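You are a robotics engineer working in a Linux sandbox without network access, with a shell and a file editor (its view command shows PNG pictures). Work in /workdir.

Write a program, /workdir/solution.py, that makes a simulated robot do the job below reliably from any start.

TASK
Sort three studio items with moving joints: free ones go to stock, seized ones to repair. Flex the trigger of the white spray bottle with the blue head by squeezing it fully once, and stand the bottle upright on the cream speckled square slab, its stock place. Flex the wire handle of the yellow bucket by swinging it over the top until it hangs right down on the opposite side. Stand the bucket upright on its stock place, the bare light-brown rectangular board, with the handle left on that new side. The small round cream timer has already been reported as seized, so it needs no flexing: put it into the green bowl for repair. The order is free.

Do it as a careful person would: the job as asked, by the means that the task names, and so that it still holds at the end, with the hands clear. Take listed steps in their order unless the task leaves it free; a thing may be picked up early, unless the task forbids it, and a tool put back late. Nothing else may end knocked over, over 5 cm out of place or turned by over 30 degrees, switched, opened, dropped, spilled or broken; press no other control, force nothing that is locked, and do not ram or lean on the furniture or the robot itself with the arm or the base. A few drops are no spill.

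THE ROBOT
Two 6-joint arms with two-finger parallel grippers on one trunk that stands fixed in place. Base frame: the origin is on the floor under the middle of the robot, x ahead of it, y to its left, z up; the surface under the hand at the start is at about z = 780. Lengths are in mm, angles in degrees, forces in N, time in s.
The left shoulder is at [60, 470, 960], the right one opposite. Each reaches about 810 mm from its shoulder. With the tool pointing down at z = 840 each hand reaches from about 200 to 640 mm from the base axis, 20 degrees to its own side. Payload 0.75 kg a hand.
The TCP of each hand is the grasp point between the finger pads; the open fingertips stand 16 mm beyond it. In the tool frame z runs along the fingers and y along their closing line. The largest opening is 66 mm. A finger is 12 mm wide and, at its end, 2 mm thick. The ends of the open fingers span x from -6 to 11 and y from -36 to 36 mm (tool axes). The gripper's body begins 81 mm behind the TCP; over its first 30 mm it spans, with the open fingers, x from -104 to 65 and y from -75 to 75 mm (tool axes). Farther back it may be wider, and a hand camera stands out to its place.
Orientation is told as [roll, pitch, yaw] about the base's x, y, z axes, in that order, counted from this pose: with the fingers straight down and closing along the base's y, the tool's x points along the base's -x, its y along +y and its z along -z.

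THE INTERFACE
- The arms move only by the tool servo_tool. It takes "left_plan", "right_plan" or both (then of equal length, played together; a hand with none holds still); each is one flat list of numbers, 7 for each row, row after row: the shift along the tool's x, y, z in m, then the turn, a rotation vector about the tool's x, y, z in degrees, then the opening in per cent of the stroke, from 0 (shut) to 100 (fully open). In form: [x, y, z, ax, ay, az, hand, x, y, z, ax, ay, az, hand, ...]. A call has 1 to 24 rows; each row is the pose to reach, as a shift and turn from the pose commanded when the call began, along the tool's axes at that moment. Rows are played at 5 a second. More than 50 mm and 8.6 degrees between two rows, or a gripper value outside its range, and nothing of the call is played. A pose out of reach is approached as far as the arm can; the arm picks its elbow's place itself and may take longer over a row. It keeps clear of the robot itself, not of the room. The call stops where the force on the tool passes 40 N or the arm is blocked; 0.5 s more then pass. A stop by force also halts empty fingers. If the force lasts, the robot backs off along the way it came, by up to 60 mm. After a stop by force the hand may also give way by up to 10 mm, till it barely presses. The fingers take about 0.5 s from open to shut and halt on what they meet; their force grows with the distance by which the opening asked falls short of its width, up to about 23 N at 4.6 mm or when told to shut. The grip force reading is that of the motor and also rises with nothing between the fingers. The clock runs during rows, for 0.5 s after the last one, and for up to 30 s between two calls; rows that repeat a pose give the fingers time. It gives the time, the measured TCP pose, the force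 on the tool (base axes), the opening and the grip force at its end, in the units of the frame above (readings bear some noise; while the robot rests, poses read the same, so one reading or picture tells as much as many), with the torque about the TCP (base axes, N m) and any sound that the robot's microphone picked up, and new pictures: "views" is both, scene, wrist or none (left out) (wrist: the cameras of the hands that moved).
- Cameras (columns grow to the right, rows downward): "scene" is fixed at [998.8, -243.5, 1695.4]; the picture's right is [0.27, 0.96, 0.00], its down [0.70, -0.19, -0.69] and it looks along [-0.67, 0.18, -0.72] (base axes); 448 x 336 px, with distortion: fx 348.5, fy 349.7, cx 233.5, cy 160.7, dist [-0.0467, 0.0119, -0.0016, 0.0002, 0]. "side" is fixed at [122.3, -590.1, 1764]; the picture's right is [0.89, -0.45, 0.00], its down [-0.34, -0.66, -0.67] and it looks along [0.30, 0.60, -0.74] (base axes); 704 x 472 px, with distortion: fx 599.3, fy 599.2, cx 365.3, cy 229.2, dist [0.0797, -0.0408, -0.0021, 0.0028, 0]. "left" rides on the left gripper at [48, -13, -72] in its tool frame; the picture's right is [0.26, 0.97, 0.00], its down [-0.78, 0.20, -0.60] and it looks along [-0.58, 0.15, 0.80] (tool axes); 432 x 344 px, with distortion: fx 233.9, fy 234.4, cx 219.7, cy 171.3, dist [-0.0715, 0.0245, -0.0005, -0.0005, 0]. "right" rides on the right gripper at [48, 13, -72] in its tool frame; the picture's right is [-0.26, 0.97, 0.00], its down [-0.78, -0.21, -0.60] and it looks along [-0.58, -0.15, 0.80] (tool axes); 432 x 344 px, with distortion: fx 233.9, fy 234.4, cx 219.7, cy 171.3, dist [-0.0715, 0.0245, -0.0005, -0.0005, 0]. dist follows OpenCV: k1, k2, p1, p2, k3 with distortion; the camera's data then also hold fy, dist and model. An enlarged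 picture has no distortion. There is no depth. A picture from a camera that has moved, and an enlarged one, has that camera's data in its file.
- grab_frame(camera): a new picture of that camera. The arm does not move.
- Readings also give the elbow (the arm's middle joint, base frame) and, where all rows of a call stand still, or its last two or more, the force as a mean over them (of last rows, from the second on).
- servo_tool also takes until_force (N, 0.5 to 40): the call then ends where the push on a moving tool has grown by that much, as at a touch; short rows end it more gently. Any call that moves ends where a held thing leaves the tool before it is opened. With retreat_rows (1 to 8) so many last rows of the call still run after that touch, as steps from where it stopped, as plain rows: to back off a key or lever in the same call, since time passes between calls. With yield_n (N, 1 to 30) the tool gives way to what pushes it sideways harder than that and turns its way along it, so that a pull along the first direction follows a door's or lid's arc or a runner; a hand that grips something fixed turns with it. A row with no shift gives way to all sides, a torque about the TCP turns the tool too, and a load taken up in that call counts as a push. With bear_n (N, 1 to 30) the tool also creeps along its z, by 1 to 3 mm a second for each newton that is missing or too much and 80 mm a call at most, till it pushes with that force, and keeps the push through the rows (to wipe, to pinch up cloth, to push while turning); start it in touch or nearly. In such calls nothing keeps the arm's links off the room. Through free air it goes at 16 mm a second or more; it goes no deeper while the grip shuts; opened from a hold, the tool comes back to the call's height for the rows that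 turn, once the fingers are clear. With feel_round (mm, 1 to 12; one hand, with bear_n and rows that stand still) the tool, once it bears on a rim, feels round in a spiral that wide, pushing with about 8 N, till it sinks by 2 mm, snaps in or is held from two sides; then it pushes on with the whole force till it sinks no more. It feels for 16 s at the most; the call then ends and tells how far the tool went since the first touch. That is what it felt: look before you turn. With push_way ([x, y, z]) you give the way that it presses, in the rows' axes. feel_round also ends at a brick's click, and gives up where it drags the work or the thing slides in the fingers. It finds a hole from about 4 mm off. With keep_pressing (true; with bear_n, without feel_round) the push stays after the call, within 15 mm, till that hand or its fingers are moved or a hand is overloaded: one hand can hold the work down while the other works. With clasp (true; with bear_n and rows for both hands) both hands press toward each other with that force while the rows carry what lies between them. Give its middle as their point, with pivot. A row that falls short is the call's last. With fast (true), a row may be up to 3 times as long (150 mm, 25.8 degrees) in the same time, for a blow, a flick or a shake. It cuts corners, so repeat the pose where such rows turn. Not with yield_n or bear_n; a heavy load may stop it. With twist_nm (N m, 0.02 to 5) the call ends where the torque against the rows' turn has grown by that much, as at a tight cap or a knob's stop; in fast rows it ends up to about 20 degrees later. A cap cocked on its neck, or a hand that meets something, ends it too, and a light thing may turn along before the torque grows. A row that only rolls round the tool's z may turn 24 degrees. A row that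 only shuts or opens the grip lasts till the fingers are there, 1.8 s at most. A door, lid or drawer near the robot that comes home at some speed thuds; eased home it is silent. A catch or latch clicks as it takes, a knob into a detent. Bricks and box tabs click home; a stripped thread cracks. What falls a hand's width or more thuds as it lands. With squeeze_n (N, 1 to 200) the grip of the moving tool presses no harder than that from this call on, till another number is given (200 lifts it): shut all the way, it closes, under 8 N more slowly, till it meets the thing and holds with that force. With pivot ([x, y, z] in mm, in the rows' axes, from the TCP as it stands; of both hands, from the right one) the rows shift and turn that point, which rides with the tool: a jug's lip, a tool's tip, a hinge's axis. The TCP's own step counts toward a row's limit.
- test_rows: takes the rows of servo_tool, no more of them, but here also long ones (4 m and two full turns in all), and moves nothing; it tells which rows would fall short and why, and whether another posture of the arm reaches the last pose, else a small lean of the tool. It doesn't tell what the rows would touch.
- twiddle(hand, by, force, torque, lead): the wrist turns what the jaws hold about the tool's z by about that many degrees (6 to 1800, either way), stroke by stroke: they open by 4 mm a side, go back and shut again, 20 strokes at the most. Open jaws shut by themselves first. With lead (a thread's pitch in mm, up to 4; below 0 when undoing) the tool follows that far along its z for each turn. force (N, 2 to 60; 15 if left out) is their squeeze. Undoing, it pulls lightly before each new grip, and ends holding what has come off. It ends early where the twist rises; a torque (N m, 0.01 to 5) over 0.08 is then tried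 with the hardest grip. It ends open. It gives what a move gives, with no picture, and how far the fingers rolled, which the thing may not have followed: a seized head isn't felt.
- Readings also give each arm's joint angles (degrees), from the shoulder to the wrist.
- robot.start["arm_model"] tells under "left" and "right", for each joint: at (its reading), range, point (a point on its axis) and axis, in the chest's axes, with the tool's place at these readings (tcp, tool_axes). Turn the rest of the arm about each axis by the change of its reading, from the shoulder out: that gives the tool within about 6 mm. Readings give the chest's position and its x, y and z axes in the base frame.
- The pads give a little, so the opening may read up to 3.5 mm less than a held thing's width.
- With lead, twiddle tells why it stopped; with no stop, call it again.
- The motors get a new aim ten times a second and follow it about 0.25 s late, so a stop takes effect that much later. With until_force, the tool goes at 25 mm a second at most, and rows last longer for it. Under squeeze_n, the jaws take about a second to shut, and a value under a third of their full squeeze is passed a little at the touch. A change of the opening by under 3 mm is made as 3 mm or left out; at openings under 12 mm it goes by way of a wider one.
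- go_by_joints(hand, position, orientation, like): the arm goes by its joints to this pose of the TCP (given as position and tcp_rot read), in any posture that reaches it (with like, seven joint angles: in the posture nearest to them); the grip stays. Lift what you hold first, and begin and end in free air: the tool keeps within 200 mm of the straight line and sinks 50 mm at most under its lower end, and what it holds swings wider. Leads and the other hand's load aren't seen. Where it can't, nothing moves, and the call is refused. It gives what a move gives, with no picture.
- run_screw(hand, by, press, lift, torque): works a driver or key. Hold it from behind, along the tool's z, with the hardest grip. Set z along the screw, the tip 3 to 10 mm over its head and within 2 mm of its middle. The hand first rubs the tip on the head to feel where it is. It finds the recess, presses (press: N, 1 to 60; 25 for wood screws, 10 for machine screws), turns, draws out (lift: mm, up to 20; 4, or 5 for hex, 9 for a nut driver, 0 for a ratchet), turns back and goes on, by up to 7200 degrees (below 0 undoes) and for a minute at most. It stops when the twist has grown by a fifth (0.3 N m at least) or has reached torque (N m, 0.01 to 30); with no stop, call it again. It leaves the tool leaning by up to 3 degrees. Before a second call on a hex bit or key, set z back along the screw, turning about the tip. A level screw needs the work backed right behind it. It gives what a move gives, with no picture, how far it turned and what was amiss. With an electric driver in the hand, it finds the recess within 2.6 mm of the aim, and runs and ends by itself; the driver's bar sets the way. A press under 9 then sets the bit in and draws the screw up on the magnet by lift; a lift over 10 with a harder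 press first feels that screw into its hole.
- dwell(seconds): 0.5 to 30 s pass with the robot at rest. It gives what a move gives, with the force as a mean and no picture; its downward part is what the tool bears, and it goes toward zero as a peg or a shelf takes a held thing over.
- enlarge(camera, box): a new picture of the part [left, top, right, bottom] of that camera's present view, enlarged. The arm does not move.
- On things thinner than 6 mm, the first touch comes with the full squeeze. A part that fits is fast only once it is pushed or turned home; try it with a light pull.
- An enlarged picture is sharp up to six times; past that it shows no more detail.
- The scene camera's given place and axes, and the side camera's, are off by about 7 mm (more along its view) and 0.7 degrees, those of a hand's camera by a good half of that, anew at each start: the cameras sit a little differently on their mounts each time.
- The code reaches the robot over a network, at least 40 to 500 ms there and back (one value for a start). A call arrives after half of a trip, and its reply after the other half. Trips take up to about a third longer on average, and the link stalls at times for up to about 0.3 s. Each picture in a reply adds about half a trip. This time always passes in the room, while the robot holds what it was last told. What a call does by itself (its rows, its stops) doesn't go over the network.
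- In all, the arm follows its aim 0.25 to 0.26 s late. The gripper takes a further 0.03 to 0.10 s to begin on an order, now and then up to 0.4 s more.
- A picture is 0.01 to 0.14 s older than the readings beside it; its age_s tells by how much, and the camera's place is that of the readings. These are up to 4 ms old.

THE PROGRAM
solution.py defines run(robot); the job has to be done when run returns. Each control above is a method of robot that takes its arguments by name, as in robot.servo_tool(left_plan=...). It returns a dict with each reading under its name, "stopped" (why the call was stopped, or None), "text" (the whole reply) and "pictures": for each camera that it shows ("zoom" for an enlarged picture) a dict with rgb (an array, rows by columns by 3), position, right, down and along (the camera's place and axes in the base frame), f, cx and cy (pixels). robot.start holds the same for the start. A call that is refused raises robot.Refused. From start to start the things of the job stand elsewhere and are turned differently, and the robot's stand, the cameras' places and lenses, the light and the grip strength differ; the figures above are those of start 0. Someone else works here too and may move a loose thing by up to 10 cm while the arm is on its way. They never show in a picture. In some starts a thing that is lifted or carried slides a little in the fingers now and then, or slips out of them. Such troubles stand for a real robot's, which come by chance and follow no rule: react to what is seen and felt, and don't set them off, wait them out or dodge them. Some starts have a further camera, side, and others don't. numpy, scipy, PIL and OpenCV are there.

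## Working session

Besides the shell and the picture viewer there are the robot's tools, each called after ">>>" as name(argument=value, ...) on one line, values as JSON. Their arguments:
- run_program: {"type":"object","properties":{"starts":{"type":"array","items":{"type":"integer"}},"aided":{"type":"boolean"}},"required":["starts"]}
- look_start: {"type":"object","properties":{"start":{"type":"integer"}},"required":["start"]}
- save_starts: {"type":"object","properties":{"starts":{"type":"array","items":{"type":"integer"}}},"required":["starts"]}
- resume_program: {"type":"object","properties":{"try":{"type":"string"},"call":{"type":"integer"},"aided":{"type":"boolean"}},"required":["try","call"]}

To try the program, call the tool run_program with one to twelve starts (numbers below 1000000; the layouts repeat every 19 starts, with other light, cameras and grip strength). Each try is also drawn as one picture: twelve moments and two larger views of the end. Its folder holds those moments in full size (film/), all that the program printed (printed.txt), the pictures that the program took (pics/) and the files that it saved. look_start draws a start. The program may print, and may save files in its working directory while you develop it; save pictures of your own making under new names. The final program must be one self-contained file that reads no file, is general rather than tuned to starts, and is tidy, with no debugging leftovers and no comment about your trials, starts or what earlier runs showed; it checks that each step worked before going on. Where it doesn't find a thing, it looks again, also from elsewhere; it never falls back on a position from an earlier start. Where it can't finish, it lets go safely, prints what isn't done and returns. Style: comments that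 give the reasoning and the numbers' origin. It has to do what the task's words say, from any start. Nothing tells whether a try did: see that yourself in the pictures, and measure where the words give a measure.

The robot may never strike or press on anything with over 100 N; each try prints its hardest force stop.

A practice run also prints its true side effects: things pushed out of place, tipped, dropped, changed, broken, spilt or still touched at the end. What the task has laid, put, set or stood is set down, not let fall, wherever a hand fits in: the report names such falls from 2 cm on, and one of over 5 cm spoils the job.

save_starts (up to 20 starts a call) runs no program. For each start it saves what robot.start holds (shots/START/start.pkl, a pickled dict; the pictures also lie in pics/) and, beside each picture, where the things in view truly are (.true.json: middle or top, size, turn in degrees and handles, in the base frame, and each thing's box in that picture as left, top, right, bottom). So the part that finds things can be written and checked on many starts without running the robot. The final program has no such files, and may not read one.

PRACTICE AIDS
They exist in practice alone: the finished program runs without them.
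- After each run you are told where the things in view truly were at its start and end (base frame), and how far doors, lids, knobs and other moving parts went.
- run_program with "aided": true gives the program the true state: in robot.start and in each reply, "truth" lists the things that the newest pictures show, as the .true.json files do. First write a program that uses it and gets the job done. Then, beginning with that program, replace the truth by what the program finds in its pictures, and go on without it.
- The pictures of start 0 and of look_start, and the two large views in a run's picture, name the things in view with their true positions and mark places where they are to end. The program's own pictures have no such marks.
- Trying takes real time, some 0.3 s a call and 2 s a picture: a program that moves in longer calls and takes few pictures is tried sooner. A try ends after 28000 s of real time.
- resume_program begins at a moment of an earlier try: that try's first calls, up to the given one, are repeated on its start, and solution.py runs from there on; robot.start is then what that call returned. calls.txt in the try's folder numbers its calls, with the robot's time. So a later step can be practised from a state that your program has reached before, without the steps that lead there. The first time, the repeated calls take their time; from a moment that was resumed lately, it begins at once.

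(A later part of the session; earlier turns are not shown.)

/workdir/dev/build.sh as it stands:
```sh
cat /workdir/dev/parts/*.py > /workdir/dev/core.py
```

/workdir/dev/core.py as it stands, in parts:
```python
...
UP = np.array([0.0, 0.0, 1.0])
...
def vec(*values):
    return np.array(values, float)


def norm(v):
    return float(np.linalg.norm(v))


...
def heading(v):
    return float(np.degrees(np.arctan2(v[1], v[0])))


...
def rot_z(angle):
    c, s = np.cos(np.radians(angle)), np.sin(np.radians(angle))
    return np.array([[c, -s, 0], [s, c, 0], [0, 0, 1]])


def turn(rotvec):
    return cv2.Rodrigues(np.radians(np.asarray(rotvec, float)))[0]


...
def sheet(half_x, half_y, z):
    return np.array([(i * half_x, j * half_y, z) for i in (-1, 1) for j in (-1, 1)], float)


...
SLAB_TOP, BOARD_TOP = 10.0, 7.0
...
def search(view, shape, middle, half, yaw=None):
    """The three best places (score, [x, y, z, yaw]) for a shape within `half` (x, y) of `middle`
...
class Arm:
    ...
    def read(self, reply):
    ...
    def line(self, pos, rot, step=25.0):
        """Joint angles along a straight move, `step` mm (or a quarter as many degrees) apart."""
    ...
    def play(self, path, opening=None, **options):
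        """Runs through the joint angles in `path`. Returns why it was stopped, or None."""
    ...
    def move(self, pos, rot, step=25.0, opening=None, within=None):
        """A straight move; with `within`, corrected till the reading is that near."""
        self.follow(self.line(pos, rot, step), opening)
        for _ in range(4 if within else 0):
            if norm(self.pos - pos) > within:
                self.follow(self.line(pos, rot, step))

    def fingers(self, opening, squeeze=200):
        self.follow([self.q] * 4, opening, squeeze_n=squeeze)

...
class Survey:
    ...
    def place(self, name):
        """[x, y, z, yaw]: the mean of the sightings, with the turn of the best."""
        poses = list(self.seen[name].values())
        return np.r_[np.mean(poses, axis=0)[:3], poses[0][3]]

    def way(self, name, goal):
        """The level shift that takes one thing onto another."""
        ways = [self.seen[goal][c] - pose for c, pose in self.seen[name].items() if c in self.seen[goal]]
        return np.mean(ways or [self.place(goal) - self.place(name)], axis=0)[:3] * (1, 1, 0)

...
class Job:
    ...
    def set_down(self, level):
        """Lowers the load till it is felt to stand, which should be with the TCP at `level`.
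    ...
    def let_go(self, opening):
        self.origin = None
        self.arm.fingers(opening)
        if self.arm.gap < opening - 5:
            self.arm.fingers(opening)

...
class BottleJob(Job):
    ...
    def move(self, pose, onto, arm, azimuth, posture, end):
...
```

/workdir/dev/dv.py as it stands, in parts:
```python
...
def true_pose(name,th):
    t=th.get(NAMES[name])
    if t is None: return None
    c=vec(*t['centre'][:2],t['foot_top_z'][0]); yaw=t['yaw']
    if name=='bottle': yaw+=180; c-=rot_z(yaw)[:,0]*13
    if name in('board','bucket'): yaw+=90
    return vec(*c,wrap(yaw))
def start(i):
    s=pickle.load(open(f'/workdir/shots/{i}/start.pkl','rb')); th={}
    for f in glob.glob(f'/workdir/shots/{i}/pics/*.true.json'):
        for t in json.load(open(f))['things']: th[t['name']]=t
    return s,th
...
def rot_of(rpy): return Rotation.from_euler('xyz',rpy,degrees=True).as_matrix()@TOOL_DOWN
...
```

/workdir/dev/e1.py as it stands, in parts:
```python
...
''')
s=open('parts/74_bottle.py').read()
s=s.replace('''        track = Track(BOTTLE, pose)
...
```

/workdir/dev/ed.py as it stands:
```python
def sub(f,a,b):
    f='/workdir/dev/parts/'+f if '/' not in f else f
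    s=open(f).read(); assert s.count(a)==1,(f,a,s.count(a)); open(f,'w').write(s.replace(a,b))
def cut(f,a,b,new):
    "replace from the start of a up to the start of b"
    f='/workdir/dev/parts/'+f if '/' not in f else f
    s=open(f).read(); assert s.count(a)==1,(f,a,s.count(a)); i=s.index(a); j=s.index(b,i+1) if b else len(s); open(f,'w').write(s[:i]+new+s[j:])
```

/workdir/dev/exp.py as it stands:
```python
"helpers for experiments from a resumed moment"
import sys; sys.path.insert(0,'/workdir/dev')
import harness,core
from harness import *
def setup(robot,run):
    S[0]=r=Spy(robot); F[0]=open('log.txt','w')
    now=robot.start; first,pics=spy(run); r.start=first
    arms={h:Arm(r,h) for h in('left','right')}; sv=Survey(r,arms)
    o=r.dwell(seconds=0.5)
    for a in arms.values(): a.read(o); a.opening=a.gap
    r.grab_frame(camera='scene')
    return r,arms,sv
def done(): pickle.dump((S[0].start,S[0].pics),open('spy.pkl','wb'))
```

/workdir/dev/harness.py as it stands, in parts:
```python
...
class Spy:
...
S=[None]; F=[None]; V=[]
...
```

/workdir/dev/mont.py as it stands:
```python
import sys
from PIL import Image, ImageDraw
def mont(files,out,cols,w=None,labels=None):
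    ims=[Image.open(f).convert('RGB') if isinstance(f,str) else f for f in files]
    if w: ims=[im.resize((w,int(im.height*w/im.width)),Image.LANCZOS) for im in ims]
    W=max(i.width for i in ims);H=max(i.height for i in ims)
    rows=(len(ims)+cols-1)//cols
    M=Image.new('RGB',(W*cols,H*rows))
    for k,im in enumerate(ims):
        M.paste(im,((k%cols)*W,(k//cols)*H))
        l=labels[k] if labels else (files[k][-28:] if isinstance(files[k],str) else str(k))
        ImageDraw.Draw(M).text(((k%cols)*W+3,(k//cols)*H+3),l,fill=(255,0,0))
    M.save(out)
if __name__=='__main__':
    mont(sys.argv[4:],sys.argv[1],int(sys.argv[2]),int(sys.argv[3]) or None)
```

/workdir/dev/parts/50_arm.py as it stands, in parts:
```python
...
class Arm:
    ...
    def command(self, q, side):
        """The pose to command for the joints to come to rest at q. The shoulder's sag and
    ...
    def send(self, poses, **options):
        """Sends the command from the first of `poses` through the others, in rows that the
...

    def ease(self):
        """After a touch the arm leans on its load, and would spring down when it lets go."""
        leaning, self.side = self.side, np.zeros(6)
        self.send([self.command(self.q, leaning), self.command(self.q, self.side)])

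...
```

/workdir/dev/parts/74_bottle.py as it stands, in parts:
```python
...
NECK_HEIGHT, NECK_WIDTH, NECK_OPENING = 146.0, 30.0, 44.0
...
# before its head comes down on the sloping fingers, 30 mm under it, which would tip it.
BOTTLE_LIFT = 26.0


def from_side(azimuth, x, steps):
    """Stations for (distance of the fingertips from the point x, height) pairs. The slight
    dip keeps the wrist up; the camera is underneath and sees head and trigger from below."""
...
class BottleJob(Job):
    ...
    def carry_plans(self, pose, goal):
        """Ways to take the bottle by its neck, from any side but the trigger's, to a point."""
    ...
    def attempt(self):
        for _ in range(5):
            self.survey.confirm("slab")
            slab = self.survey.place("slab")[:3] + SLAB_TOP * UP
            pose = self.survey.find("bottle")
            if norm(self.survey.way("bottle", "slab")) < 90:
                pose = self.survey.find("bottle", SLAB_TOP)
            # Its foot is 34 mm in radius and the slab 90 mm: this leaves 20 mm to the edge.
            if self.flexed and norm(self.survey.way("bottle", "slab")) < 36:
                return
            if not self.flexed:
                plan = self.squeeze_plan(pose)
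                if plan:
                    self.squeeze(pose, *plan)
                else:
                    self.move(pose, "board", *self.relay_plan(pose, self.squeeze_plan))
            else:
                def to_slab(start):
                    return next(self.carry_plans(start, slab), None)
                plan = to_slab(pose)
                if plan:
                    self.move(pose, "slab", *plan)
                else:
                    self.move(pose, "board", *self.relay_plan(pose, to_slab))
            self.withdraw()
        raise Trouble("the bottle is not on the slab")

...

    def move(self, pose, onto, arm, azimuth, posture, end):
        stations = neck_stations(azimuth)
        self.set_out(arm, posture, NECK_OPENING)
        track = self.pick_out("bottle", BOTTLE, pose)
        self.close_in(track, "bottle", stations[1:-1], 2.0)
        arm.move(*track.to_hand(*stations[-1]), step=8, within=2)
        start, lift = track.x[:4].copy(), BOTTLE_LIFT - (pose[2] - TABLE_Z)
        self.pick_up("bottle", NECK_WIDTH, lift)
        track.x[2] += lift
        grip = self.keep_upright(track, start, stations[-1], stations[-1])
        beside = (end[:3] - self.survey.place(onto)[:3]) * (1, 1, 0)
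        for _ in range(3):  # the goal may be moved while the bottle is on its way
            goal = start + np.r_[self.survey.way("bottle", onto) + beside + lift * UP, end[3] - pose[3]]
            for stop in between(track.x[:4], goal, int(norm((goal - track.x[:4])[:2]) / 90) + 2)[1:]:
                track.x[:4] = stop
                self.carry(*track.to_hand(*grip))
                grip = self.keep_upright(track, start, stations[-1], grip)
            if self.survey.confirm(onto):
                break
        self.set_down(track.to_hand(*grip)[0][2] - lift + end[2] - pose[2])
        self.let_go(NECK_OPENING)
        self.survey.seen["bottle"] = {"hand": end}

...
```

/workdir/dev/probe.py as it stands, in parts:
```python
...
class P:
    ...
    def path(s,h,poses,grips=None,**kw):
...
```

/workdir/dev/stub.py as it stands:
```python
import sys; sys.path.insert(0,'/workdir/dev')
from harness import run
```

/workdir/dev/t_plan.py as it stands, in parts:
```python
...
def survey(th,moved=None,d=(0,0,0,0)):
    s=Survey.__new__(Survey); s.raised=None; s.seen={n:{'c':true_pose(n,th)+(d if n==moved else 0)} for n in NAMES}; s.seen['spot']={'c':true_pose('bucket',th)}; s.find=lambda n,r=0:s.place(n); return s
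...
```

```bash
cd /workdir/dev; cat > t_x.py <<'E'
from dv import *
for i in range(1007,1026):
    s,th=start(i); sl=true_pose('slab',th); b=true_pose('bottle',th)
    paper=vec([21,277],[98,119],[269,202],[207,330])+b[:2]
    sq=(sheet(90,90,0)[[0,1,3,2]]@rot_z(sl[3]).T+sl[:3])[:,:2]
    a,_=cv2.intersectConvexConvex(np.float32(paper),np.float32(sq))
    t=th['kiln shelf']
    print(i%19,sl,b[:2],'overlap',round(a),t['foot_top_z'],th.get('paper pattern',{}).get('centre'),[r for r in list(range(305,357)) if r%19==i%19])
E
python3 t_x.py
```

```text
0 [531. 311. 780. -85.] [570.  50.] overlap 1164 [780.0, 790.0] None [323, 342]
1 [ 540.  174.  780. -171.] [ 570. -100.] overlap 2318 [780.0, 790.0] None [305, 324, 343]
2 [491. 291. 780.  70.] [520.  50.] overlap 2587 [780.0, 790.0] None [306, 325, 344]
3 [553. 335. 780. -97.] [570.  50.] overlap 2584 [780.0, 790.0] None [307, 326, 345]
4 [545. 250. 780.  -4.] [570.   0.] overlap 2216 [780.0, 790.0] None [308, 327, 346]
5 [510. 220. 780. -90.] [570.   0.] overlap 95 [780.0, 790.0] None [309, 328, 347]
6 [490. 301. 780. 104.] [521.7  61. ] overlap 2043 [780.0, 790.0] None [310, 329, 348]
7 [605. 189. 780.   8.] [624. -83.] overlap 3317 [780.0, 790.0] None [311, 330, 349]
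8 [510. 270. 780. -90.] [570.  50.] overlap 95 [780.0, 790.0] None [312, 331, 350]
9 [494. 289. 780.  87.] [520.  50.] overlap 2180 [780.0, 790.0] None [313, 332, 351]
10 [527. 269. 780.  94.] [520.  50.] overlap 6766 [780.0, 790.0] None [314, 333, 352]
11 [479. 397. 780. 160.] [520. 100.] overlap 524 [780.0, 790.0] None [315, 334, 353]
12 [499. 316. 780. 175.] [526.4  29.1] overlap 1713 [780.0, 790.0] None [316, 335, 354]
13 [ 534.  284.  780. -174.] [520.  50.] overlap 7740 [780.0, 790.0] None [317, 336, 355]
14 [554. 264. 780.  83.] [570.   0.] overlap 2955 [780.0, 790.0] None [318, 337, 356]
15 [545. 307. 780.  91.] [570.  50.] overlap 2299 [780.0, 790.0] None [319, 338]
16 [510. 270. 780. -90.] [570.  50.] overlap 95 [780.0, 790.0] None [320, 339]
17 [511. 278. 780.  -1.] [520.  50.] overlap 4200 [780.0, 790.0] None [321, 340]
18 [491. 144. 780. 175.] [ 570. -100.] overlap 0 [780.0, 790.0] None [322, 341]
```

```bash
cd /workdir/dev; cat > x1.py <<'E'
import sys; sys.path.insert(0,'/workdir/dev')
from exp import *
def run(robot):
    r=Spy(robot); S[0]=r; F[0]=open('log.txt','w')
    def show(tag):
        o=r.grab_frame(camera='left'); q=r.last
        th={t['name']:t for t in o['truth']}
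        print(tag,q['left_position'],q['left_finger_gap'],q['left_finger_force'],[(n[:4],th[n]['centre'],th[n]['yaw'],th[n].get('tilt'),th[n].get('foot_top_z')) for n in('water sprayer','kiln shelf') if n in th])
    o=r.dwell(seconds=0.5); rot=rot_of(o['left_tcp_rot']); show('start')
    for sq in (8,4,2,1):
        r.servo_tool(left_plan=[0,0,0,0,0,0,0]*4,views='none',squeeze_n=sq); show(sq)
    for g in (32.5,36,39.5,44):
        r.servo_tool(left_plan=[0,0,0,0,0,0,g/.66]*4,views='none'); show(g)
E
cp x1.py ../solution.py
```

```text
(no output)
```

>>> resume_program(try="035_start314", call=195, aided=true)

```text
start 314: the program ran to its end; ended at 266 s after 18 calls; force stops 0; side effects: mister tipped; sgraffito tool was pushed out of place; mister was dropped, not set down; picture: runs/066_start314/film.png
truly, at the start (base frame, mm): kitchen timer middle [373.0, 285.0, 797.0], turned 162.0 degrees; scrap bowl middle [339.0, 500.0, 806.0], turned -101.0 degrees; reclaim bucket handle middle [297.0, -240.0, 1018.0], turned to 93.0 degrees (shut 93.0, open -93.0); trigger of the water sprayer middle [520.0, 92.0, 939.0], turned to -0.0 degrees (shut 0.0, open 22.0); water sprayer middle [520.0, 63.0, 882.0], turned -90.0 degrees; kiln shelf middle [527.0, 269.0, 785.0], turned 94.0 degrees; reclaim bucket middle [430.0, -240.0, 912.0], turned -90.0 degrees; spare board middle [350.0, 20.0, 783.0], turned -90.0 degrees; dial middle [373.0, 285.0, 828.0], turned to 0.0 degrees (shut 0.0, open 355.0); pat of clay middle [553.0, -496.0, 800.0], turned -2.0 degrees; pat of clay middle [553.0, -400.0, 800.0], turned -90.0 degrees
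truly, at the end (base frame, mm): kitchen timer middle [339.0, 504.0, 804.0], turned -163.0 degrees; scrap bowl middle [339.0, 500.0, 806.0], turned -101.0 degrees; reclaim bucket handle middle [297.0, -240.0, 1018.0], turned to 93.0 degrees (shut 93.0, open -93.0); water sprayer middle [720.0, 260.0, 813.0], turned -100.0 degrees; kiln shelf middle [528.0, 264.0, 785.0], turned 95.0 degrees; reclaim bucket middle [430.0, -240.0, 912.0], turned -90.0 degrees; spare board middle [350.0, 20.0, 783.0], turned -90.0 degrees; paper pattern middle [671.0, 291.0, 781.0], its own corners [[543.0, 329.0, 780.0], [619.0, 170.0, 780.0], [790.0, 252.0, 786.0], [729.0, 380.0, 787.0]], 100% lying open; pencil middle [720.0, 199.0, 784.0], turned -34.0 degrees; clay scrap middle [658.0, 445.0, 792.0], turned -87.0 degrees; sgraffito tool middle [732.0, 167.0, 793.0], turned -124.0 degrees; clay scrap middle [697.0, 408.0, 783.0], turned -90.0 degrees; clay scrap middle [730.0, 432.0, 789.0], turned -89.0 degrees; clay scrap middle [766.0, 354.0, 782.0], turned -90.0 degrees; dial middle [339.0, 504.0, 835.0], turned to 0.0 degrees (shut 0.0, open 355.0); clay scrap middle [734.0, 438.0, 783.0], turned -90.0 degrees
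truly, parts that move: reclaim bucket handle turns from 93 (shut) to -93 (open) degrees: 93 at the start, 93 to 93 on the way, 93 at the end; trigger of the water sprayer turns from 0 (shut) to 22 (open) degrees: -0 at the start, -0 to -0 on the way, -0 at the end; dial turns from 0 (shut) to 355 (open) degrees: 0 at the start, 0 to 0 on the way, 0 at the end
start [518.5, 252.6, 942.8] 28.6 19.8 [('wate', [524.0, 276.0, 894.0], -95.0, 5, [788.0, 1000.0]), ('kiln', [527.0, 269.0, 785.0], 94.0, 0, [780.0, 790.0])]
8 [518.5, 252.5, 942.8] 28.8 8.4 [('wate', [524.0, 276.0, 894.0], -95.0, 5, [788.0, 1000.0]), ('kiln', [527.0, 269.0, 785.0], 94.0, 0, [780.0, 790.0])]
4 [518.6, 252.4, 942.8] 29.0 4.6 [('wate', [524.0, 276.0, 894.0], -95.0, 5, [788.0, 1000.0]), ('kiln', [527.0, 269.0, 785.0], 94.0, 0, [780.0, 790.0])]
2 [518.5, 252.5, 942.7] 29.1 2.2 [('wate', [524.0, 276.0, 894.0], -95.0, 5, [788.0, 1000.0]), ('kiln', [527.0, 269.0, 785.0], 94.0, 0, [780.0, 790.0])]
1 [518.4, 252.6, 942.7] 29.1 2.5 [('wate', [524.0, 276.0, 894.0], -95.0, 5, [788.0, 1000.0]), ('kiln', [527.0, 269.0, 785.0], 94.0, 0, [780.0, 790.0])]
32.5 [518.3, 252.3, 942.8] 32.1 0.0 [('wate', [720.0, 260.0, 813.0], -100.0, 96, [767.0, 858.0]), ('kiln', [528.0, 264.0, 785.0], 95.0, 0, [780.0, 790.0])]
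36 [518.2, 252.4, 942.4] 36.1 0.0 [('wate', [720.0, 260.0, 813.0], -100.0, 96, [767.0, 858.0]), ('kiln', [528.0, 264.0, 785.0], 95.0, 0, [780.0, 790.0])]
39.5 [518.3, 254.5, 941.4] 39.1 0.0 [('wate', [720.0, 260.0, 813.0], -100.0, 96, [767.0, 858.0]), ('kiln', [528.0, 264.0, 785.0], 95.0, 0, [780.0, 790.0])]
44 [518.1, 253.6, 941.9] 44.1 0.0 [('wate', [720.0, 260.0, 813.0], -100.0, 96, [767.0, 858.0]), ('kiln', [528.0, 264.0, 785.0], 95.0, 0, [780.0, 790.0])]
```

```bash
cd /workdir/dev; cat > x1.py <<'E'
import sys; sys.path.insert(0,'/workdir/dev')
from exp import *
def run(robot):
    r,arms,sv=setup(robot,'035_start314'); a=arms['left']; a.opening=0; a.side=vec(0,1,0,0,0,0)
    def show(tag):
        o=r.grab_frame(camera='scene'); q=r.last
        th={t['name']:t for t in o['truth']}
        print(tag,q['left_position'],q['left_finger_gap'],q['left_wrist_force'],[(n[:4],th[n]['centre'],th[n]['yaw'],th[n].get('tilt')) for n in('water sprayer','kiln shelf') if n in th])
    job=BottleJob(arms,sv); job.arm=a; p,R=a.pos,a.rot
    a.move(p+25*UP,R,8,within=3); show('up')
    a.move(p+(15,-190,25),R,14,within=3); show('over')
    job.set_down(p[2]-10); show('down')
    a.fingers(44); show('open')
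E
cp x1.py ../solution.py
```

```text
(no output)
```

>>> resume_program(try="035_start314", call=195, aided=true)

```text
start 314: the program ran to its end; ended at 271 s after 17 calls; force stops 0; side effects: none; picture: runs/067_start314/film.png
truly, at the start (base frame, mm): kitchen timer middle [373.0, 285.0, 797.0], turned 162.0 degrees; scrap bowl middle [339.0, 500.0, 806.0], turned -101.0 degrees; reclaim bucket handle middle [297.0, -240.0, 1018.0], turned to 93.0 degrees (shut 93.0, open -93.0); trigger of the water sprayer middle [520.0, 92.0, 939.0], turned to -0.0 degrees (shut 0.0, open 22.0); water sprayer middle [520.0, 63.0, 882.0], turned -90.0 degrees; kiln shelf middle [527.0, 269.0, 785.0], turned 94.0 degrees; reclaim bucket middle [430.0, -240.0, 912.0], turned -90.0 degrees; spare board middle [350.0, 20.0, 783.0], turned -90.0 degrees; dial middle [373.0, 285.0, 828.0], turned to 0.0 degrees (shut 0.0, open 355.0); pat of clay middle [553.0, -496.0, 800.0], turned -2.0 degrees; pat of clay middle [553.0, -400.0, 800.0], turned -90.0 degrees
truly, at the end (base frame, mm): kitchen timer middle [339.0, 504.0, 804.0], turned -163.0 degrees; scrap bowl middle [339.0, 500.0, 806.0], turned -101.0 degrees; reclaim bucket handle middle [297.0, -240.0, 1018.0], turned to 93.0 degrees (shut 93.0, open -93.0); trigger of the water sprayer middle [554.0, 116.0, 939.0], turned to -0.0 degrees (shut 0.0, open 22.0); water sprayer middle [551.0, 87.0, 882.0], turned -95.0 degrees; kiln shelf middle [527.0, 269.0, 785.0], turned 94.0 degrees; reclaim bucket middle [430.0, -240.0, 912.0], turned -90.0 degrees; spare board middle [350.0, 20.0, 783.0], turned -90.0 degrees; sgraffito tool middle [723.0, 174.0, 794.0], turned -80.0 degrees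; clay slab middle [728.0, 4.0, 796.0], turned -90.0 degrees; ware board middle [727.0, -8.0, 783.0], turned -90.0 degrees; pencil middle [722.0, 201.0, 784.0], turned -33.0 degrees; paper pattern middle [670.0, 290.0, 781.0], its own corners [[541.0, 327.0, 780.0], [618.0, 169.0, 780.0], [789.0, 252.0, 786.0], [727.0, 380.0, 787.0]], 100% lying open; slip brush middle [702.0, -192.0, 841.0], turned -56.0 degrees; slip tub middle [862.0, 178.0, 852.0], turned -90.0 degrees; slip cup middle [742.0, -192.0, 808.0], turned -90.0 degrees
truly, parts that move: reclaim bucket handle turns from 93 (shut) to -93 (open) degrees: 93 at the start, 93 to 93 on the way, 93 at the end; trigger of the water sprayer turns from 0 (shut) to 22 (open) degrees: -0 at the start, -0 to -0 on the way, -0 at the end; dial turns from 0 (shut) to 355 (open) degrees: 0 at the start, 0 to 0 on the way, 0 at the end
up [517.5, 253.6, 966.8] 28.5 [1.0, -2.2, -13.9] [('wate', [523.0, 277.0, 918.0], -95.0, 5), ('kiln', [527.0, 269.0, 785.0], 94.0, 0)]
over [534.3, 63.1, 969.2] 28.5 [2.9, -3.1, 2.1] [('wate', [542.0, 86.0, 917.0], -95.0, 5), ('kiln', [527.0, 269.0, 785.0], 94.0, 0)]
down [535.2, 65.9, 935.4] 28.5 [5.0, -6.6, -7.3] [('wate', [542.0, 90.0, 884.0], -94.0, 5), ('kiln', [527.0, 269.0, 785.0], 94.0, 0)]
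open [535.3, 66.0, 935.9] 43.5 [1.3, -0.9, -6.3] [('wate', [551.0, 87.0, 882.0], -95.0, 0), ('kiln', [527.0, 269.0, 785.0], 94.0, 0)]
```

```bash
cd /workdir/dev; cat > x1.py <<'E'
import sys; sys.path.insert(0,'/workdir/dev')
from exp import *
def run(robot):
    r,arms,sv=setup(robot,'035_start314'); a=arms['left']; a.opening=0; a.side=vec(0,1,0,0,0,0)
    def show(tag):
        o=r.grab_frame(camera='scene'); q=r.last
        th={t['name']:t for t in o['truth']}
        print(tag,q['left_position'],q['left_finger_gap'],q['left_wrist_force'],[(n[:4],th[n]['centre'],th[n]['yaw'],th[n].get('tilt')) for n in('water sprayer','kiln shelf') if n in th])
    job=BottleJob(arms,sv); job.arm=a; p,R=a.pos,a.rot
    for k in range(3):
        a.move(p+20*UP,R,8,within=3)
        a.play(a.line(p-25*UP,R,50)); show('tap')
    a.move(p+20*UP,R,8,within=3)
    job.set_down(p[2]); show('down')
    a.fingers(44); show('open')
E
cp x1.py ../solution.py
```

```text
(no output)
```

>>> resume_program(try="035_start314", call=195, aided=true)

```text
start 314: the program ran to its end; ended at 281 s after 27 calls; force stops 0; side effects: mister tipped; mister was dropped, not set down; picture: runs/068_start314/film.png
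truly, at the start (base frame, mm): kitchen timer middle [373.0, 285.0, 797.0], turned 162.0 degrees; scrap bowl middle [339.0, 500.0, 806.0], turned -101.0 degrees; reclaim bucket handle middle [297.0, -240.0, 1018.0], turned to 93.0 degrees (shut 93.0, open -93.0); trigger of the water sprayer middle [520.0, 92.0, 939.0], turned to -0.0 degrees (shut 0.0, open 22.0); water sprayer middle [520.0, 63.0, 882.0], turned -90.0 degrees; kiln shelf middle [527.0, 269.0, 785.0], turned 94.0 degrees; reclaim bucket middle [430.0, -240.0, 912.0], turned -90.0 degrees; spare board middle [350.0, 20.0, 783.0], turned -90.0 degrees; dial middle [373.0, 285.0, 828.0], turned to 0.0 degrees (shut 0.0, open 355.0); pat of clay middle [553.0, -496.0, 800.0], turned -2.0 degrees; pat of clay middle [553.0, -400.0, 800.0], turned -90.0 degrees
truly, at the end (base frame, mm): kitchen timer middle [339.0, 504.0, 804.0], turned -163.0 degrees; scrap bowl middle [339.0, 500.0, 806.0], turned -101.0 degrees; reclaim bucket handle middle [297.0, -240.0, 1018.0], turned to 93.0 degrees (shut 93.0, open -93.0); water sprayer middle [688.0, 268.0, 812.0], turned -90.0 degrees; kiln shelf middle [522.0, 269.0, 785.0], turned 95.0 degrees; reclaim bucket middle [430.0, -240.0, 912.0], turned -90.0 degrees; spare board middle [350.0, 20.0, 783.0], turned -90.0 degrees; paper pattern middle [670.0, 290.0, 781.0], its own corners [[541.0, 326.0, 780.0], [619.0, 169.0, 780.0], [790.0, 253.0, 783.0], [727.0, 380.0, 787.0]], 100% lying open; sgraffito tool middle [723.0, 174.0, 794.0], turned -79.0 degrees; pencil middle [722.0, 201.0, 784.0], turned -33.0 degrees; clay scrap middle [658.0, 445.0, 792.0], turned -87.0 degrees; clay scrap middle [697.0, 408.0, 783.0], turned -90.0 degrees; clay scrap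 middle [730.0, 432.0, 789.0], turned -89.0 degrees; clay scrap middle [767.0, 354.0, 782.0], turned -90.0 degrees; dial middle [339.0, 504.0, 835.0], turned to 0.0 degrees (shut 0.0, open 355.0); clay scrap middle [734.0, 438.0, 783.0], turned -90.0 degrees
truly, parts that move: reclaim bucket handle turns from 93 (shut) to -93 (open) degrees: 93 at the start, 93 to 93 on the way, 93 at the end; trigger of the water sprayer turns from 0 (shut) to 22 (open) degrees: -0 at the start, -0 to -0 on the way, -0 at the end; dial turns from 0 (shut) to 355 (open) degrees: 0 at the start, 0 to 0 on the way, 0 at the end
tap [525.1, 253.2, 942.1] 28.6 [-7.2, 5.4, 12.6] [('wate', [531.0, 277.0, 894.0], -95.0, 5), ('kiln', [527.0, 269.0, 785.0], 94.0, 0)]
tap [523.0, 251.4, 942.6] 28.5 [-8.3, 6.4, 12.9] [('wate', [532.0, 275.0, 895.0], -95.0, 8), ('kiln', [527.0, 269.0, 785.0], 94.0, 0)]
tap [521.0, 251.0, 942.5] 28.5 [-9.3, 6.4, 14.3] [('wate', [530.0, 275.0, 895.0], -95.0, 9), ('kiln', [527.0, 269.0, 785.0], 94.0, 0)]
down [518.7, 251.0, 942.9] 28.5 [6.8, -6.2, -9.4] [('wate', [529.0, 275.0, 896.0], -95.0, 11), ('kiln', [527.0, 269.0, 785.0], 94.0, 0)]
open [518.4, 251.3, 942.8] 44.5 [6.7, -5.3, -9.5] [('wate', [688.0, 268.0, 812.0], -90.0, 100), ('kiln', [522.0, 269.0, 785.0], 95.0, 0)]
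```

```bash
cd /workdir/dev; cat > x1.py <<'E'
import sys; sys.path.insert(0,'/workdir/dev')
from exp import *
def run(robot):
    r,arms,sv=setup(robot,'035_start314'); a=arms['left']; a.opening=0; a.side=vec(0,1,0,0,0,0)
    def show(tag):
        o=r.grab_frame(camera='scene'); q=r.last
        th={t['name']:t for t in o['truth']}
        print(tag,q['left_position'],q['left_finger_gap'],q['left_wrist_force'],[(n[:4],th[n]['centre'],th[n]['yaw'],th[n].get('tilt')) for n in('water sprayer','kiln shelf') if n in th])
    job=BottleJob(arms,sv); job.arm=a; p,R=a.pos,a.rot
    a.move(p+(0,0,22),R,8,within=3)
    a.move(p+(-45,-25,22),R,8,within=3)
    job.set_down(p[2]); show('down')
    r.servo_tool(left_plan=[0,0,0,0,0,0,66.7],views='none'); show('open')
    show('next'); show('next'); r.dwell(seconds=1); show('end')
E
cp x1.py ../solution.py
```

```text
(no output)
```

>>> resume_program(try="035_start314", call=195, aided=true)

```text
start 314: the program ran to its end; ended at 268 s after 17 calls; force stops 0; side effects: none; picture: runs/069_start314/film.png
truly, at the start (base frame, mm): kitchen timer middle [373.0, 285.0, 797.0], turned 162.0 degrees; scrap bowl middle [339.0, 500.0, 806.0], turned -101.0 degrees; reclaim bucket handle middle [297.0, -240.0, 1018.0], turned to 93.0 degrees (shut 93.0, open -93.0); trigger of the water sprayer middle [520.0, 92.0, 939.0], turned to -0.0 degrees (shut 0.0, open 22.0); water sprayer middle [520.0, 63.0, 882.0], turned -90.0 degrees; kiln shelf middle [527.0, 269.0, 785.0], turned 94.0 degrees; reclaim bucket middle [430.0, -240.0, 912.0], turned -90.0 degrees; spare board middle [350.0, 20.0, 783.0], turned -90.0 degrees; dial middle [373.0, 285.0, 828.0], turned to 0.0 degrees (shut 0.0, open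 355.0); pat of clay middle [553.0, -496.0, 800.0], turned -2.0 degrees; pat of clay middle [553.0, -400.0, 800.0], turned -90.0 degrees
truly, at the end (base frame, mm): kitchen timer middle [339.0, 504.0, 804.0], turned -163.0 degrees; scrap bowl middle [339.0, 500.0, 806.0], turned -101.0 degrees; reclaim bucket handle middle [297.0, -240.0, 1018.0], turned to 93.0 degrees (shut 93.0, open -93.0); trigger of the water sprayer middle [495.0, 275.0, 949.0], turned to -0.0 degrees (shut 0.0, open 22.0); water sprayer middle [493.0, 246.0, 892.0], turned -95.0 degrees; kiln shelf middle [527.0, 269.0, 785.0], turned 94.0 degrees; reclaim bucket middle [430.0, -240.0, 912.0], turned -90.0 degrees; spare board middle [350.0, 20.0, 783.0], turned -90.0 degrees; paper pattern middle [670.0, 290.0, 781.0], its own corners [[541.0, 327.0, 780.0], [618.0, 169.0, 780.0], [789.0, 252.0, 786.0], [727.0, 380.0, 787.0]], 100% lying open; sgraffito tool middle [723.0, 174.0, 794.0], turned -80.0 degrees; pencil middle [722.0, 201.0, 784.0], turned -33.0 degrees; clay scrap middle [658.0, 445.0, 792.0], turned -87.0 degrees; dial middle [339.0, 504.0, 835.0], turned to 0.0 degrees (shut 0.0, open 355.0); clay scrap middle [697.0, 408.0, 783.0], turned -90.0 degrees; clay scrap middle [730.0, 432.0, 789.0], turned -89.0 degrees; clay scrap middle [766.0, 354.0, 782.0], turned -90.0 degrees
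truly, parts that move: reclaim bucket handle turns from 93 (shut) to -93 (open) degrees: 93 at the start, 93 to 93 on the way, 93 at the end; trigger of the water sprayer turns from 0 (shut) to 22 (open) degrees: -0 at the start, -0 to -0 on the way, -0 at the end; dial turns from 0 (shut) to 355 (open) degrees: 0 at the start, 0 to 0 on the way, 0 at the end
down [474.2, 225.5, 943.2] 28.5 [9.6, -10.8, -10.3] [('wate', [481.0, 249.0, 894.0], -95.0, 6), ('kiln', [527.0, 269.0, 785.0], 94.0, 0)]
open [474.0, 225.4, 942.0] 43.5 [5.6, -9.0, -9.9] [('wate', [493.0, 246.0, 892.0], -95.0, 0), ('kiln', [527.0, 269.0, 785.0], 94.0, 0)]
next [474.0, 225.4, 942.0] 43.5 [5.6, -9.0, -9.9] [('wate', [493.0, 246.0, 892.0], -95.0, 0), ('kiln', [527.0, 269.0, 785.0], 94.0, 0)]
next [474.0, 225.4, 942.0] 43.5 [5.6, -9.0, -9.9] [('wate', [493.0, 246.0, 892.0], -95.0, 0), ('kiln', [527.0, 269.0, 785.0], 94.0, 0)]
end [473.8, 225.9, 942.0] 43.5 [6.4, -7.1, -8.5] [('wate', [493.0, 246.0, 892.0], -95.0, 0), ('kiln', [527.0, 269.0, 785.0], 94.0, 0)]
```

```bash
cd /workdir/dev; cat > t_rel.py <<'E'
from dv import *
import re
np.set_printoptions(precision=0,suppress=True,linewidth=170)
lay={i%19:start(i)[1] for i in range(1007,1026)}
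B={0:(570,50),1:(570,-100),2:(520,50),3:(570,50),4:(570,0),5:(570,0),6:(520,50),7:(620,-50),8:(570,50),9:(520,50),10:(520,50),11:(520,100),12:(520,50),13:(520,50),14:(570,0),15:(570,50),16:(570,50),17:(520,50),18:(570,-100)}
rows=[]
for d in sorted(glob.glob('../runs/0[3-5]*')):
    try: L=open(d+'/log.txt').read().split('\n')
    except: continue
    b=None; state=0; what=None; k=int(d.split('start')[1])%19; sl=true_pose('slab',lay[k])
    for i,l in enumerate(L):
        m=re.search(r"picked \('(\w+)'",l)
        if m: what=m[1]
        m=re.search(r'TRUE bottle \[(.*?)\]',l)
        if m: b=np.array(m[1].split(),float)
        if 'TRUE slab' in l and state: slab=True
        if 'set_down level' in l and what=='bottle': state=1; slab=False
        elif state==1 and ' fingers ' in l: b0=b; state=2
        elif state==2 and 'TRUE' not in l: b1=b; state=3
        elif state==3 and ('sight' in l or 'confirm' in l):
            state=0
            kick=slab or abs(b1[3]-b0[3])>3
            e=b0 if kick else b1
            foot=e[:2]+rot_z(e[3])[:2,0]*13
            if norm(foot-sl[:2])>80: continue
            paper=np.float32(vec([21,277],[98,119],[269,202],[207,330])+B[k])
            rows.append((round(cv2.pointPolygonTest(paper,tuple(map(float,foot)),True)),d[8:],k,'off',foot-sl[:2],'tilt',b0[4],'KICK' if kick else ''))
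for r in sorted(rows,key=lambda r:-r[0]): print(*r)
E
python3 t_rel.py
```

```text
-25 058_start355 13 off [ 2. -2.] tilt 1.0 
-27 035_start317 13 off [ 0. -5.] tilt 2.0 
-27 056_start336 13 off [ 0. -4.] tilt 0.0 
-37 058_start352 10 off [1. 0.] tilt 1.0 KICK
-38 057_start337 14 off [ 2. -2.] tilt 1.0 KICK
-39 047_start326 3 off [-0. -1.] tilt 2.0 KICK
-41 035_start318 14 off [-1. -4.] tilt 0.0 
-41 043_start314 10 off [-3. -2.] tilt 2.0 KICK
-42 047_start330 7 off [3. 9.] tilt 2.0 
-42 056_start333 10 off [-2. -3.] tilt 2.0 
-42 056_start335 12 off [ 2. -1.] tilt 3.0 
-42 057_start340 17 off [4. 6.] tilt 1.0 
-42 058_start345 3 off [-3.  3.] tilt 1.0 
-43 043_start307 3 off [-2.  8.] tilt 1.0 
-43 043_start316 12 off [ 0. -1.] tilt 2.0 
-43 043_start318 14 off [-2. -6.] tilt 1.0 
-43 057_start343 1 off [ 9. -5.] tilt 1.0 
-44 035_start307 3 off [-4.  6.] tilt 1.0 
-44 035_start314 10 off [-4. -6.] tilt 5.0 KICK
-45 058_start354 12 off [-1. -1.] tilt 2.0 
-46 035_start321 17 off [0. 5.] tilt 0.0 
-46 058_start349 7 off [-0.  7.] tilt 2.0 
-47 057_start338 15 off [ 4. -1.] tilt 1.0 
-48 035_start305 1 off [ 3. -2.] tilt 2.0 
-49 043_start305 1 off [2. 0.] tilt 1.0 
-50 047_start324 1 off [1. 6.] tilt 1.0 
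-50 058_start346 4 off [ 4. -2.] tilt 2.0 KICK
-51 035_start319 15 off [ 0. -2.] tilt 1.0 
-54 058_start348 6 off [3. 1.] tilt 1.0 
-55 047_start327 4 off [ 0. -4.] tilt 1.0 
-55 056_start329 6 off [2. 0.] tilt 0.0 
-57 056_start332 9 off [ 5. -5.] tilt 4.0 
-59 035_start313 9 off [ 1. -3.] tilt 1.0 
-59 047_start325 2 off [ 2. -1.] tilt 1.0 
-60 057_start342 0 off [ 4. -3.] tilt 0.0 
-60 057_start344 2 off [ 1. -2.] tilt 1.0 
-61 058_start351 9 off [-2. -1.] tilt 0.0 
-63 047_start323 0 off [-1. -2.] tilt 1.0 
-63 058_start353 11 off [3. 1.] tilt 2.0 
-69 056_start334 11 off [-2.  5.] tilt 2.0 
-86 043_start320 16 off [11.  3.] tilt 0.0 
-89 035_start320 16 off [11. -2.] tilt 1.0 
-94 035_start312 8 off [-0.  8.] tilt 1.0 
-95 057_start339 16 off [3. 1.] tilt 1.0 
-95 058_start347 5 off [-2. 10.] tilt 1.0 
-96 047_start328 5 off [1. 3.] tilt 1.0 
-96 056_start331 8 off [0. 4.] tilt 1.0 
-96 057_start341 18 off [7. 7.] tilt 5.0 
-96 058_start350 8 off [-1.  6.] tilt 0.0 
-99 035_start322 18 off [4. 7.] tilt 0.0 
-100 056_start328 5 off [-4.  3.] tilt 1.0 
```

```bash
cd /workdir/dev; cat > x1.py <<'E'
import sys; sys.path.insert(0,'/workdir/dev')
from exp import *
def run(robot):
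    r,arms,sv=setup(robot,'035_start314'); a=arms['left']; a.opening=0; a.side=vec(0,1,0,0,0,0)
    def show(tag):
        o=r.grab_frame(camera='scene'); q=r.last
        th={t['name']:t for t in o['truth']}
        print(tag,[(n[:4],th[n]['centre'],th[n]['yaw'],th[n].get('tilt')) for n in('water sprayer','kiln shelf') if n in th])
        return th['water sprayer']
    job=BottleJob(arms,sv); job.arm=a; p,R=a.pos,a.rot
    # the spot is given for the bottle's middle when upright; it is tipped back by 5 degrees each time
    for dx,dy in ((-25,0),(-25,25),(0,-30),(0,30),(25,-25),(25,0),(-12,0),(0,0)):
        a.move(a.pos+(0,0,22),a.rot,8,within=3)
        a.move(p+(dx-9,dy+6,22),R,8,within=2)
        job.set_down(p[2]); t0=show(('down',dx,dy))
        p1=a.pos
        a.fingers(44); t=show('   open')
        if t['tilt']>8: break
        axis=vec(*t['centre'][:2],0)+rot_z(t['yaw'])[:,0]*13
        was=vec(*t0['centre'][:2],0)+rot_z(t0['yaw'])[:,0]*13
        R5=turn(5.0*R[:,1]*np.sign(R[1,1]))@R
        a.move(p1+(axis-was)*146/102,R5,5,within=1.5); a.fingers(0)
E
cp x1.py ../solution.py
```

```text
(no output)
```

>>> resume_program(try="035_start314", call=195, aided=true)

```text
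start 314: the program ran to its end; ended at 330 s after 67 calls; force stops 0; side effects: mister tipped; picture: runs/070_start314/film.png
truly, at the start (base frame, mm): kitchen timer middle [373.0, 285.0, 797.0], turned 162.0 degrees; scrap bowl middle [339.0, 500.0, 806.0], turned -101.0 degrees; reclaim bucket handle middle [297.0, -240.0, 1018.0], turned to 93.0 degrees (shut 93.0, open -93.0); trigger of the water sprayer middle [520.0, 92.0, 939.0], turned to -0.0 degrees (shut 0.0, open 22.0); water sprayer middle [520.0, 63.0, 882.0], turned -90.0 degrees; kiln shelf middle [527.0, 269.0, 785.0], turned 94.0 degrees; reclaim bucket middle [430.0, -240.0, 912.0], turned -90.0 degrees; spare board middle [350.0, 20.0, 783.0], turned -90.0 degrees; dial middle [373.0, 285.0, 828.0], turned to 0.0 degrees (shut 0.0, open 355.0); pat of clay middle [553.0, -496.0, 800.0], turned -2.0 degrees; pat of clay middle [553.0, -400.0, 800.0], turned -90.0 degrees
truly, at the end (base frame, mm): kitchen timer middle [339.0, 504.0, 804.0], turned -163.0 degrees; scrap bowl middle [339.0, 500.0, 806.0], turned -101.0 degrees; reclaim bucket handle middle [297.0, -240.0, 1018.0], turned to 93.0 degrees (shut 93.0, open -93.0); trigger of the water sprayer middle [611.0, 489.0, 798.0], turned to -0.0 degrees (shut 0.0, open 22.0); water sprayer middle [618.0, 426.0, 812.0], turned -20.0 degrees; kiln shelf middle [532.0, 268.0, 785.0], turned 91.0 degrees; reclaim bucket middle [430.0, -240.0, 912.0], turned -90.0 degrees; spare board middle [350.0, 20.0, 783.0], turned -90.0 degrees; paper pattern middle [670.0, 290.0, 781.0], its own corners [[541.0, 327.0, 780.0], [618.0, 169.0, 780.0], [789.0, 252.0, 786.0], [727.0, 379.0, 787.0]], 100% lying open; clay scrap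 middle [656.0, 450.0, 792.0], turned -96.0 degrees; clay scrap middle [697.0, 408.0, 783.0], turned -90.0 degrees; dial middle [339.0, 504.0, 835.0], turned to 0.0 degrees (shut 0.0, open 355.0); sgraffito tool middle [723.0, 174.0, 794.0], turned -80.0 degrees; pencil middle [722.0, 201.0, 784.0], turned -33.0 degrees; clay scrap middle [730.0, 432.0, 789.0], turned -89.0 degrees; clay scrap middle [699.0, 478.0, 783.0], turned -90.0 degrees
truly, parts that move: reclaim bucket handle turns from 93 (shut) to -93 (open) degrees: 93 at the start, 93 to 93 on the way, 93 at the end; trigger of the water sprayer turns from 0 (shut) to 22 (open) degrees: -0 at the start, -0 to -0 on the way, -0 at the end; dial turns from 0 (shut) to 355 (open) degrees: 0 at the start, 0 to 0 on the way, 0 at the end
('down', -25, 0) [('wate', [492.0, 282.0, 894.0], -95.0, 6), ('kiln', [527.0, 269.0, 785.0], 94.0, 0)]
   open [('wate', [503.0, 278.0, 892.0], -95.0, 0), ('kiln', [527.0, 269.0, 785.0], 94.0, 0)]
('down', -25, 25) [('wate', [494.0, 309.0, 895.0], -95.0, 7), ('kiln', [527.0, 269.0, 785.0], 94.0, 0)]
   open [('wate', [507.0, 308.0, 892.0], -95.0, 0), ('kiln', [527.0, 269.0, 785.0], 94.0, 0)]
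('down', 0, -30) [('wate', [518.0, 255.0, 894.0], -95.0, 5), ('kiln', [527.0, 269.0, 785.0], 94.0, 0)]
   open [('wate', [527.0, 255.0, 892.0], -95.0, 0), ('kiln', [527.0, 269.0, 785.0], 94.0, 0)]
('down', 0, 30) [('wate', [518.0, 315.0, 895.0], -95.0, 6), ('kiln', [527.0, 269.0, 785.0], 94.0, 0)]
   open [('wate', [618.0, 426.0, 812.0], -19.0, 98), ('kiln', [532.0, 268.0, 785.0], 91.0, 0)]
```

```bash
cd /workdir/dev; cat > e3.py <<'E'
from ed import *
sub('74_bottle.py','''BOTTLE_LIFT = 26.0
''','''BOTTLE_LIFT = 26.0
# The slab's far side lies on a sheet of paper, and springs under a landing foot. So the bottle
# is stood this much nearer the robot than the middle, which leaves it 28 mm to the edge.
SLAB_NEARER = 28.0
''')
sub('74_bottle.py','''            slab = self.survey.place("slab")[:3] + SLAB_TOP * UP
''','''            slab = self.survey.place("slab")
            spot = slab[:3] + rot_z(heading(slab)) @ (-SLAB_NEARER, 0, SLAB_TOP)
''')
sub('74_bottle.py','''            # Its foot is 34 mm in radius and the slab 90 mm: this leaves 20 mm to the edge.
            if self.flexed and norm(self.survey.way("bottle", "slab")) < 36:
''','''            # Its foot is 34 mm in radius, and the slab reaches 90 mm from its middle.
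            if self.flexed and abs(self.survey.way("bottle", "slab") @ rot_z(slab[3])).max() < 50:
''')
sub('74_bottle.py','self.carry_plans(start, slab)','self.carry_plans(start, spot)')
sub('74_bottle.py','''        self.let_go(NECK_OPENING)
''','''        arm.ease(beyond=1.0)  # pressed down, it leans back by a degree or two, and would rock
        self.let_go(NECK_OPENING)
''')
cut('50_arm.py','    def ease(self):','    def move(','''    def ease(self, beyond=0.0):
        """After a touch the arm leans on its load, and would spring down when it lets go. So the
        command is raised to the middle of the shoulder's friction, or `beyond` it (1: to its end)."""
        leaning, self.side = self.side, vec(0, -beyond, 0, 0, 0, 0)
        self.send([self.command(self.q, leaning), self.command(self.q, self.side)])

''')
E
PYTHONPATH=. python3 e3.py; sh build.sh; cp stub.py ../solution.py; cat brief.py | head -50
```

```text
"margins of a batch, from its logs"
import re,glob,sys,numpy as np
for f in sorted(glob.glob(f'/workdir/runs/{sys.argv[1]}*/log.txt')):
    L=open(f).read().split('\n'); tb=tk=0; prev={}; big=[]
    for l in L:
        m=re.search(r'TRUE (bottle|bucket|timer) \[(.*)\]',l)
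        if m:
            x=np.array(m[2].split(),float)
            if m[1]=='bottle': tb=max(tb,x[4])
            if m[1]=='bucket': tk=max(tk,x[4])
    sup={n:min([float(m[1]) for l in L for m in [re.search(r'track '+re.escape(n)+r' True .* sup (\S+)',l)] if m] or [0]) for n in('timer','bowl','bottle','bucket+h')}
    sq=[re.search(r'gap (\S+)',l)[1] for l in L if "fingers" in l and ("squeeze': 15" in l)]
    print(f[14:26],'tilt bottle',tb,'bucket',tk,'minsup',*sup.values(),'sq',sq,'lost',sum('False' in l and 'track' in l for l in L),'conf',sum('confirm' in l and 'False' in l for l in L),[l.split('SOUND')[1][:40] for l in L if 'SOUND' in l][:3])
```

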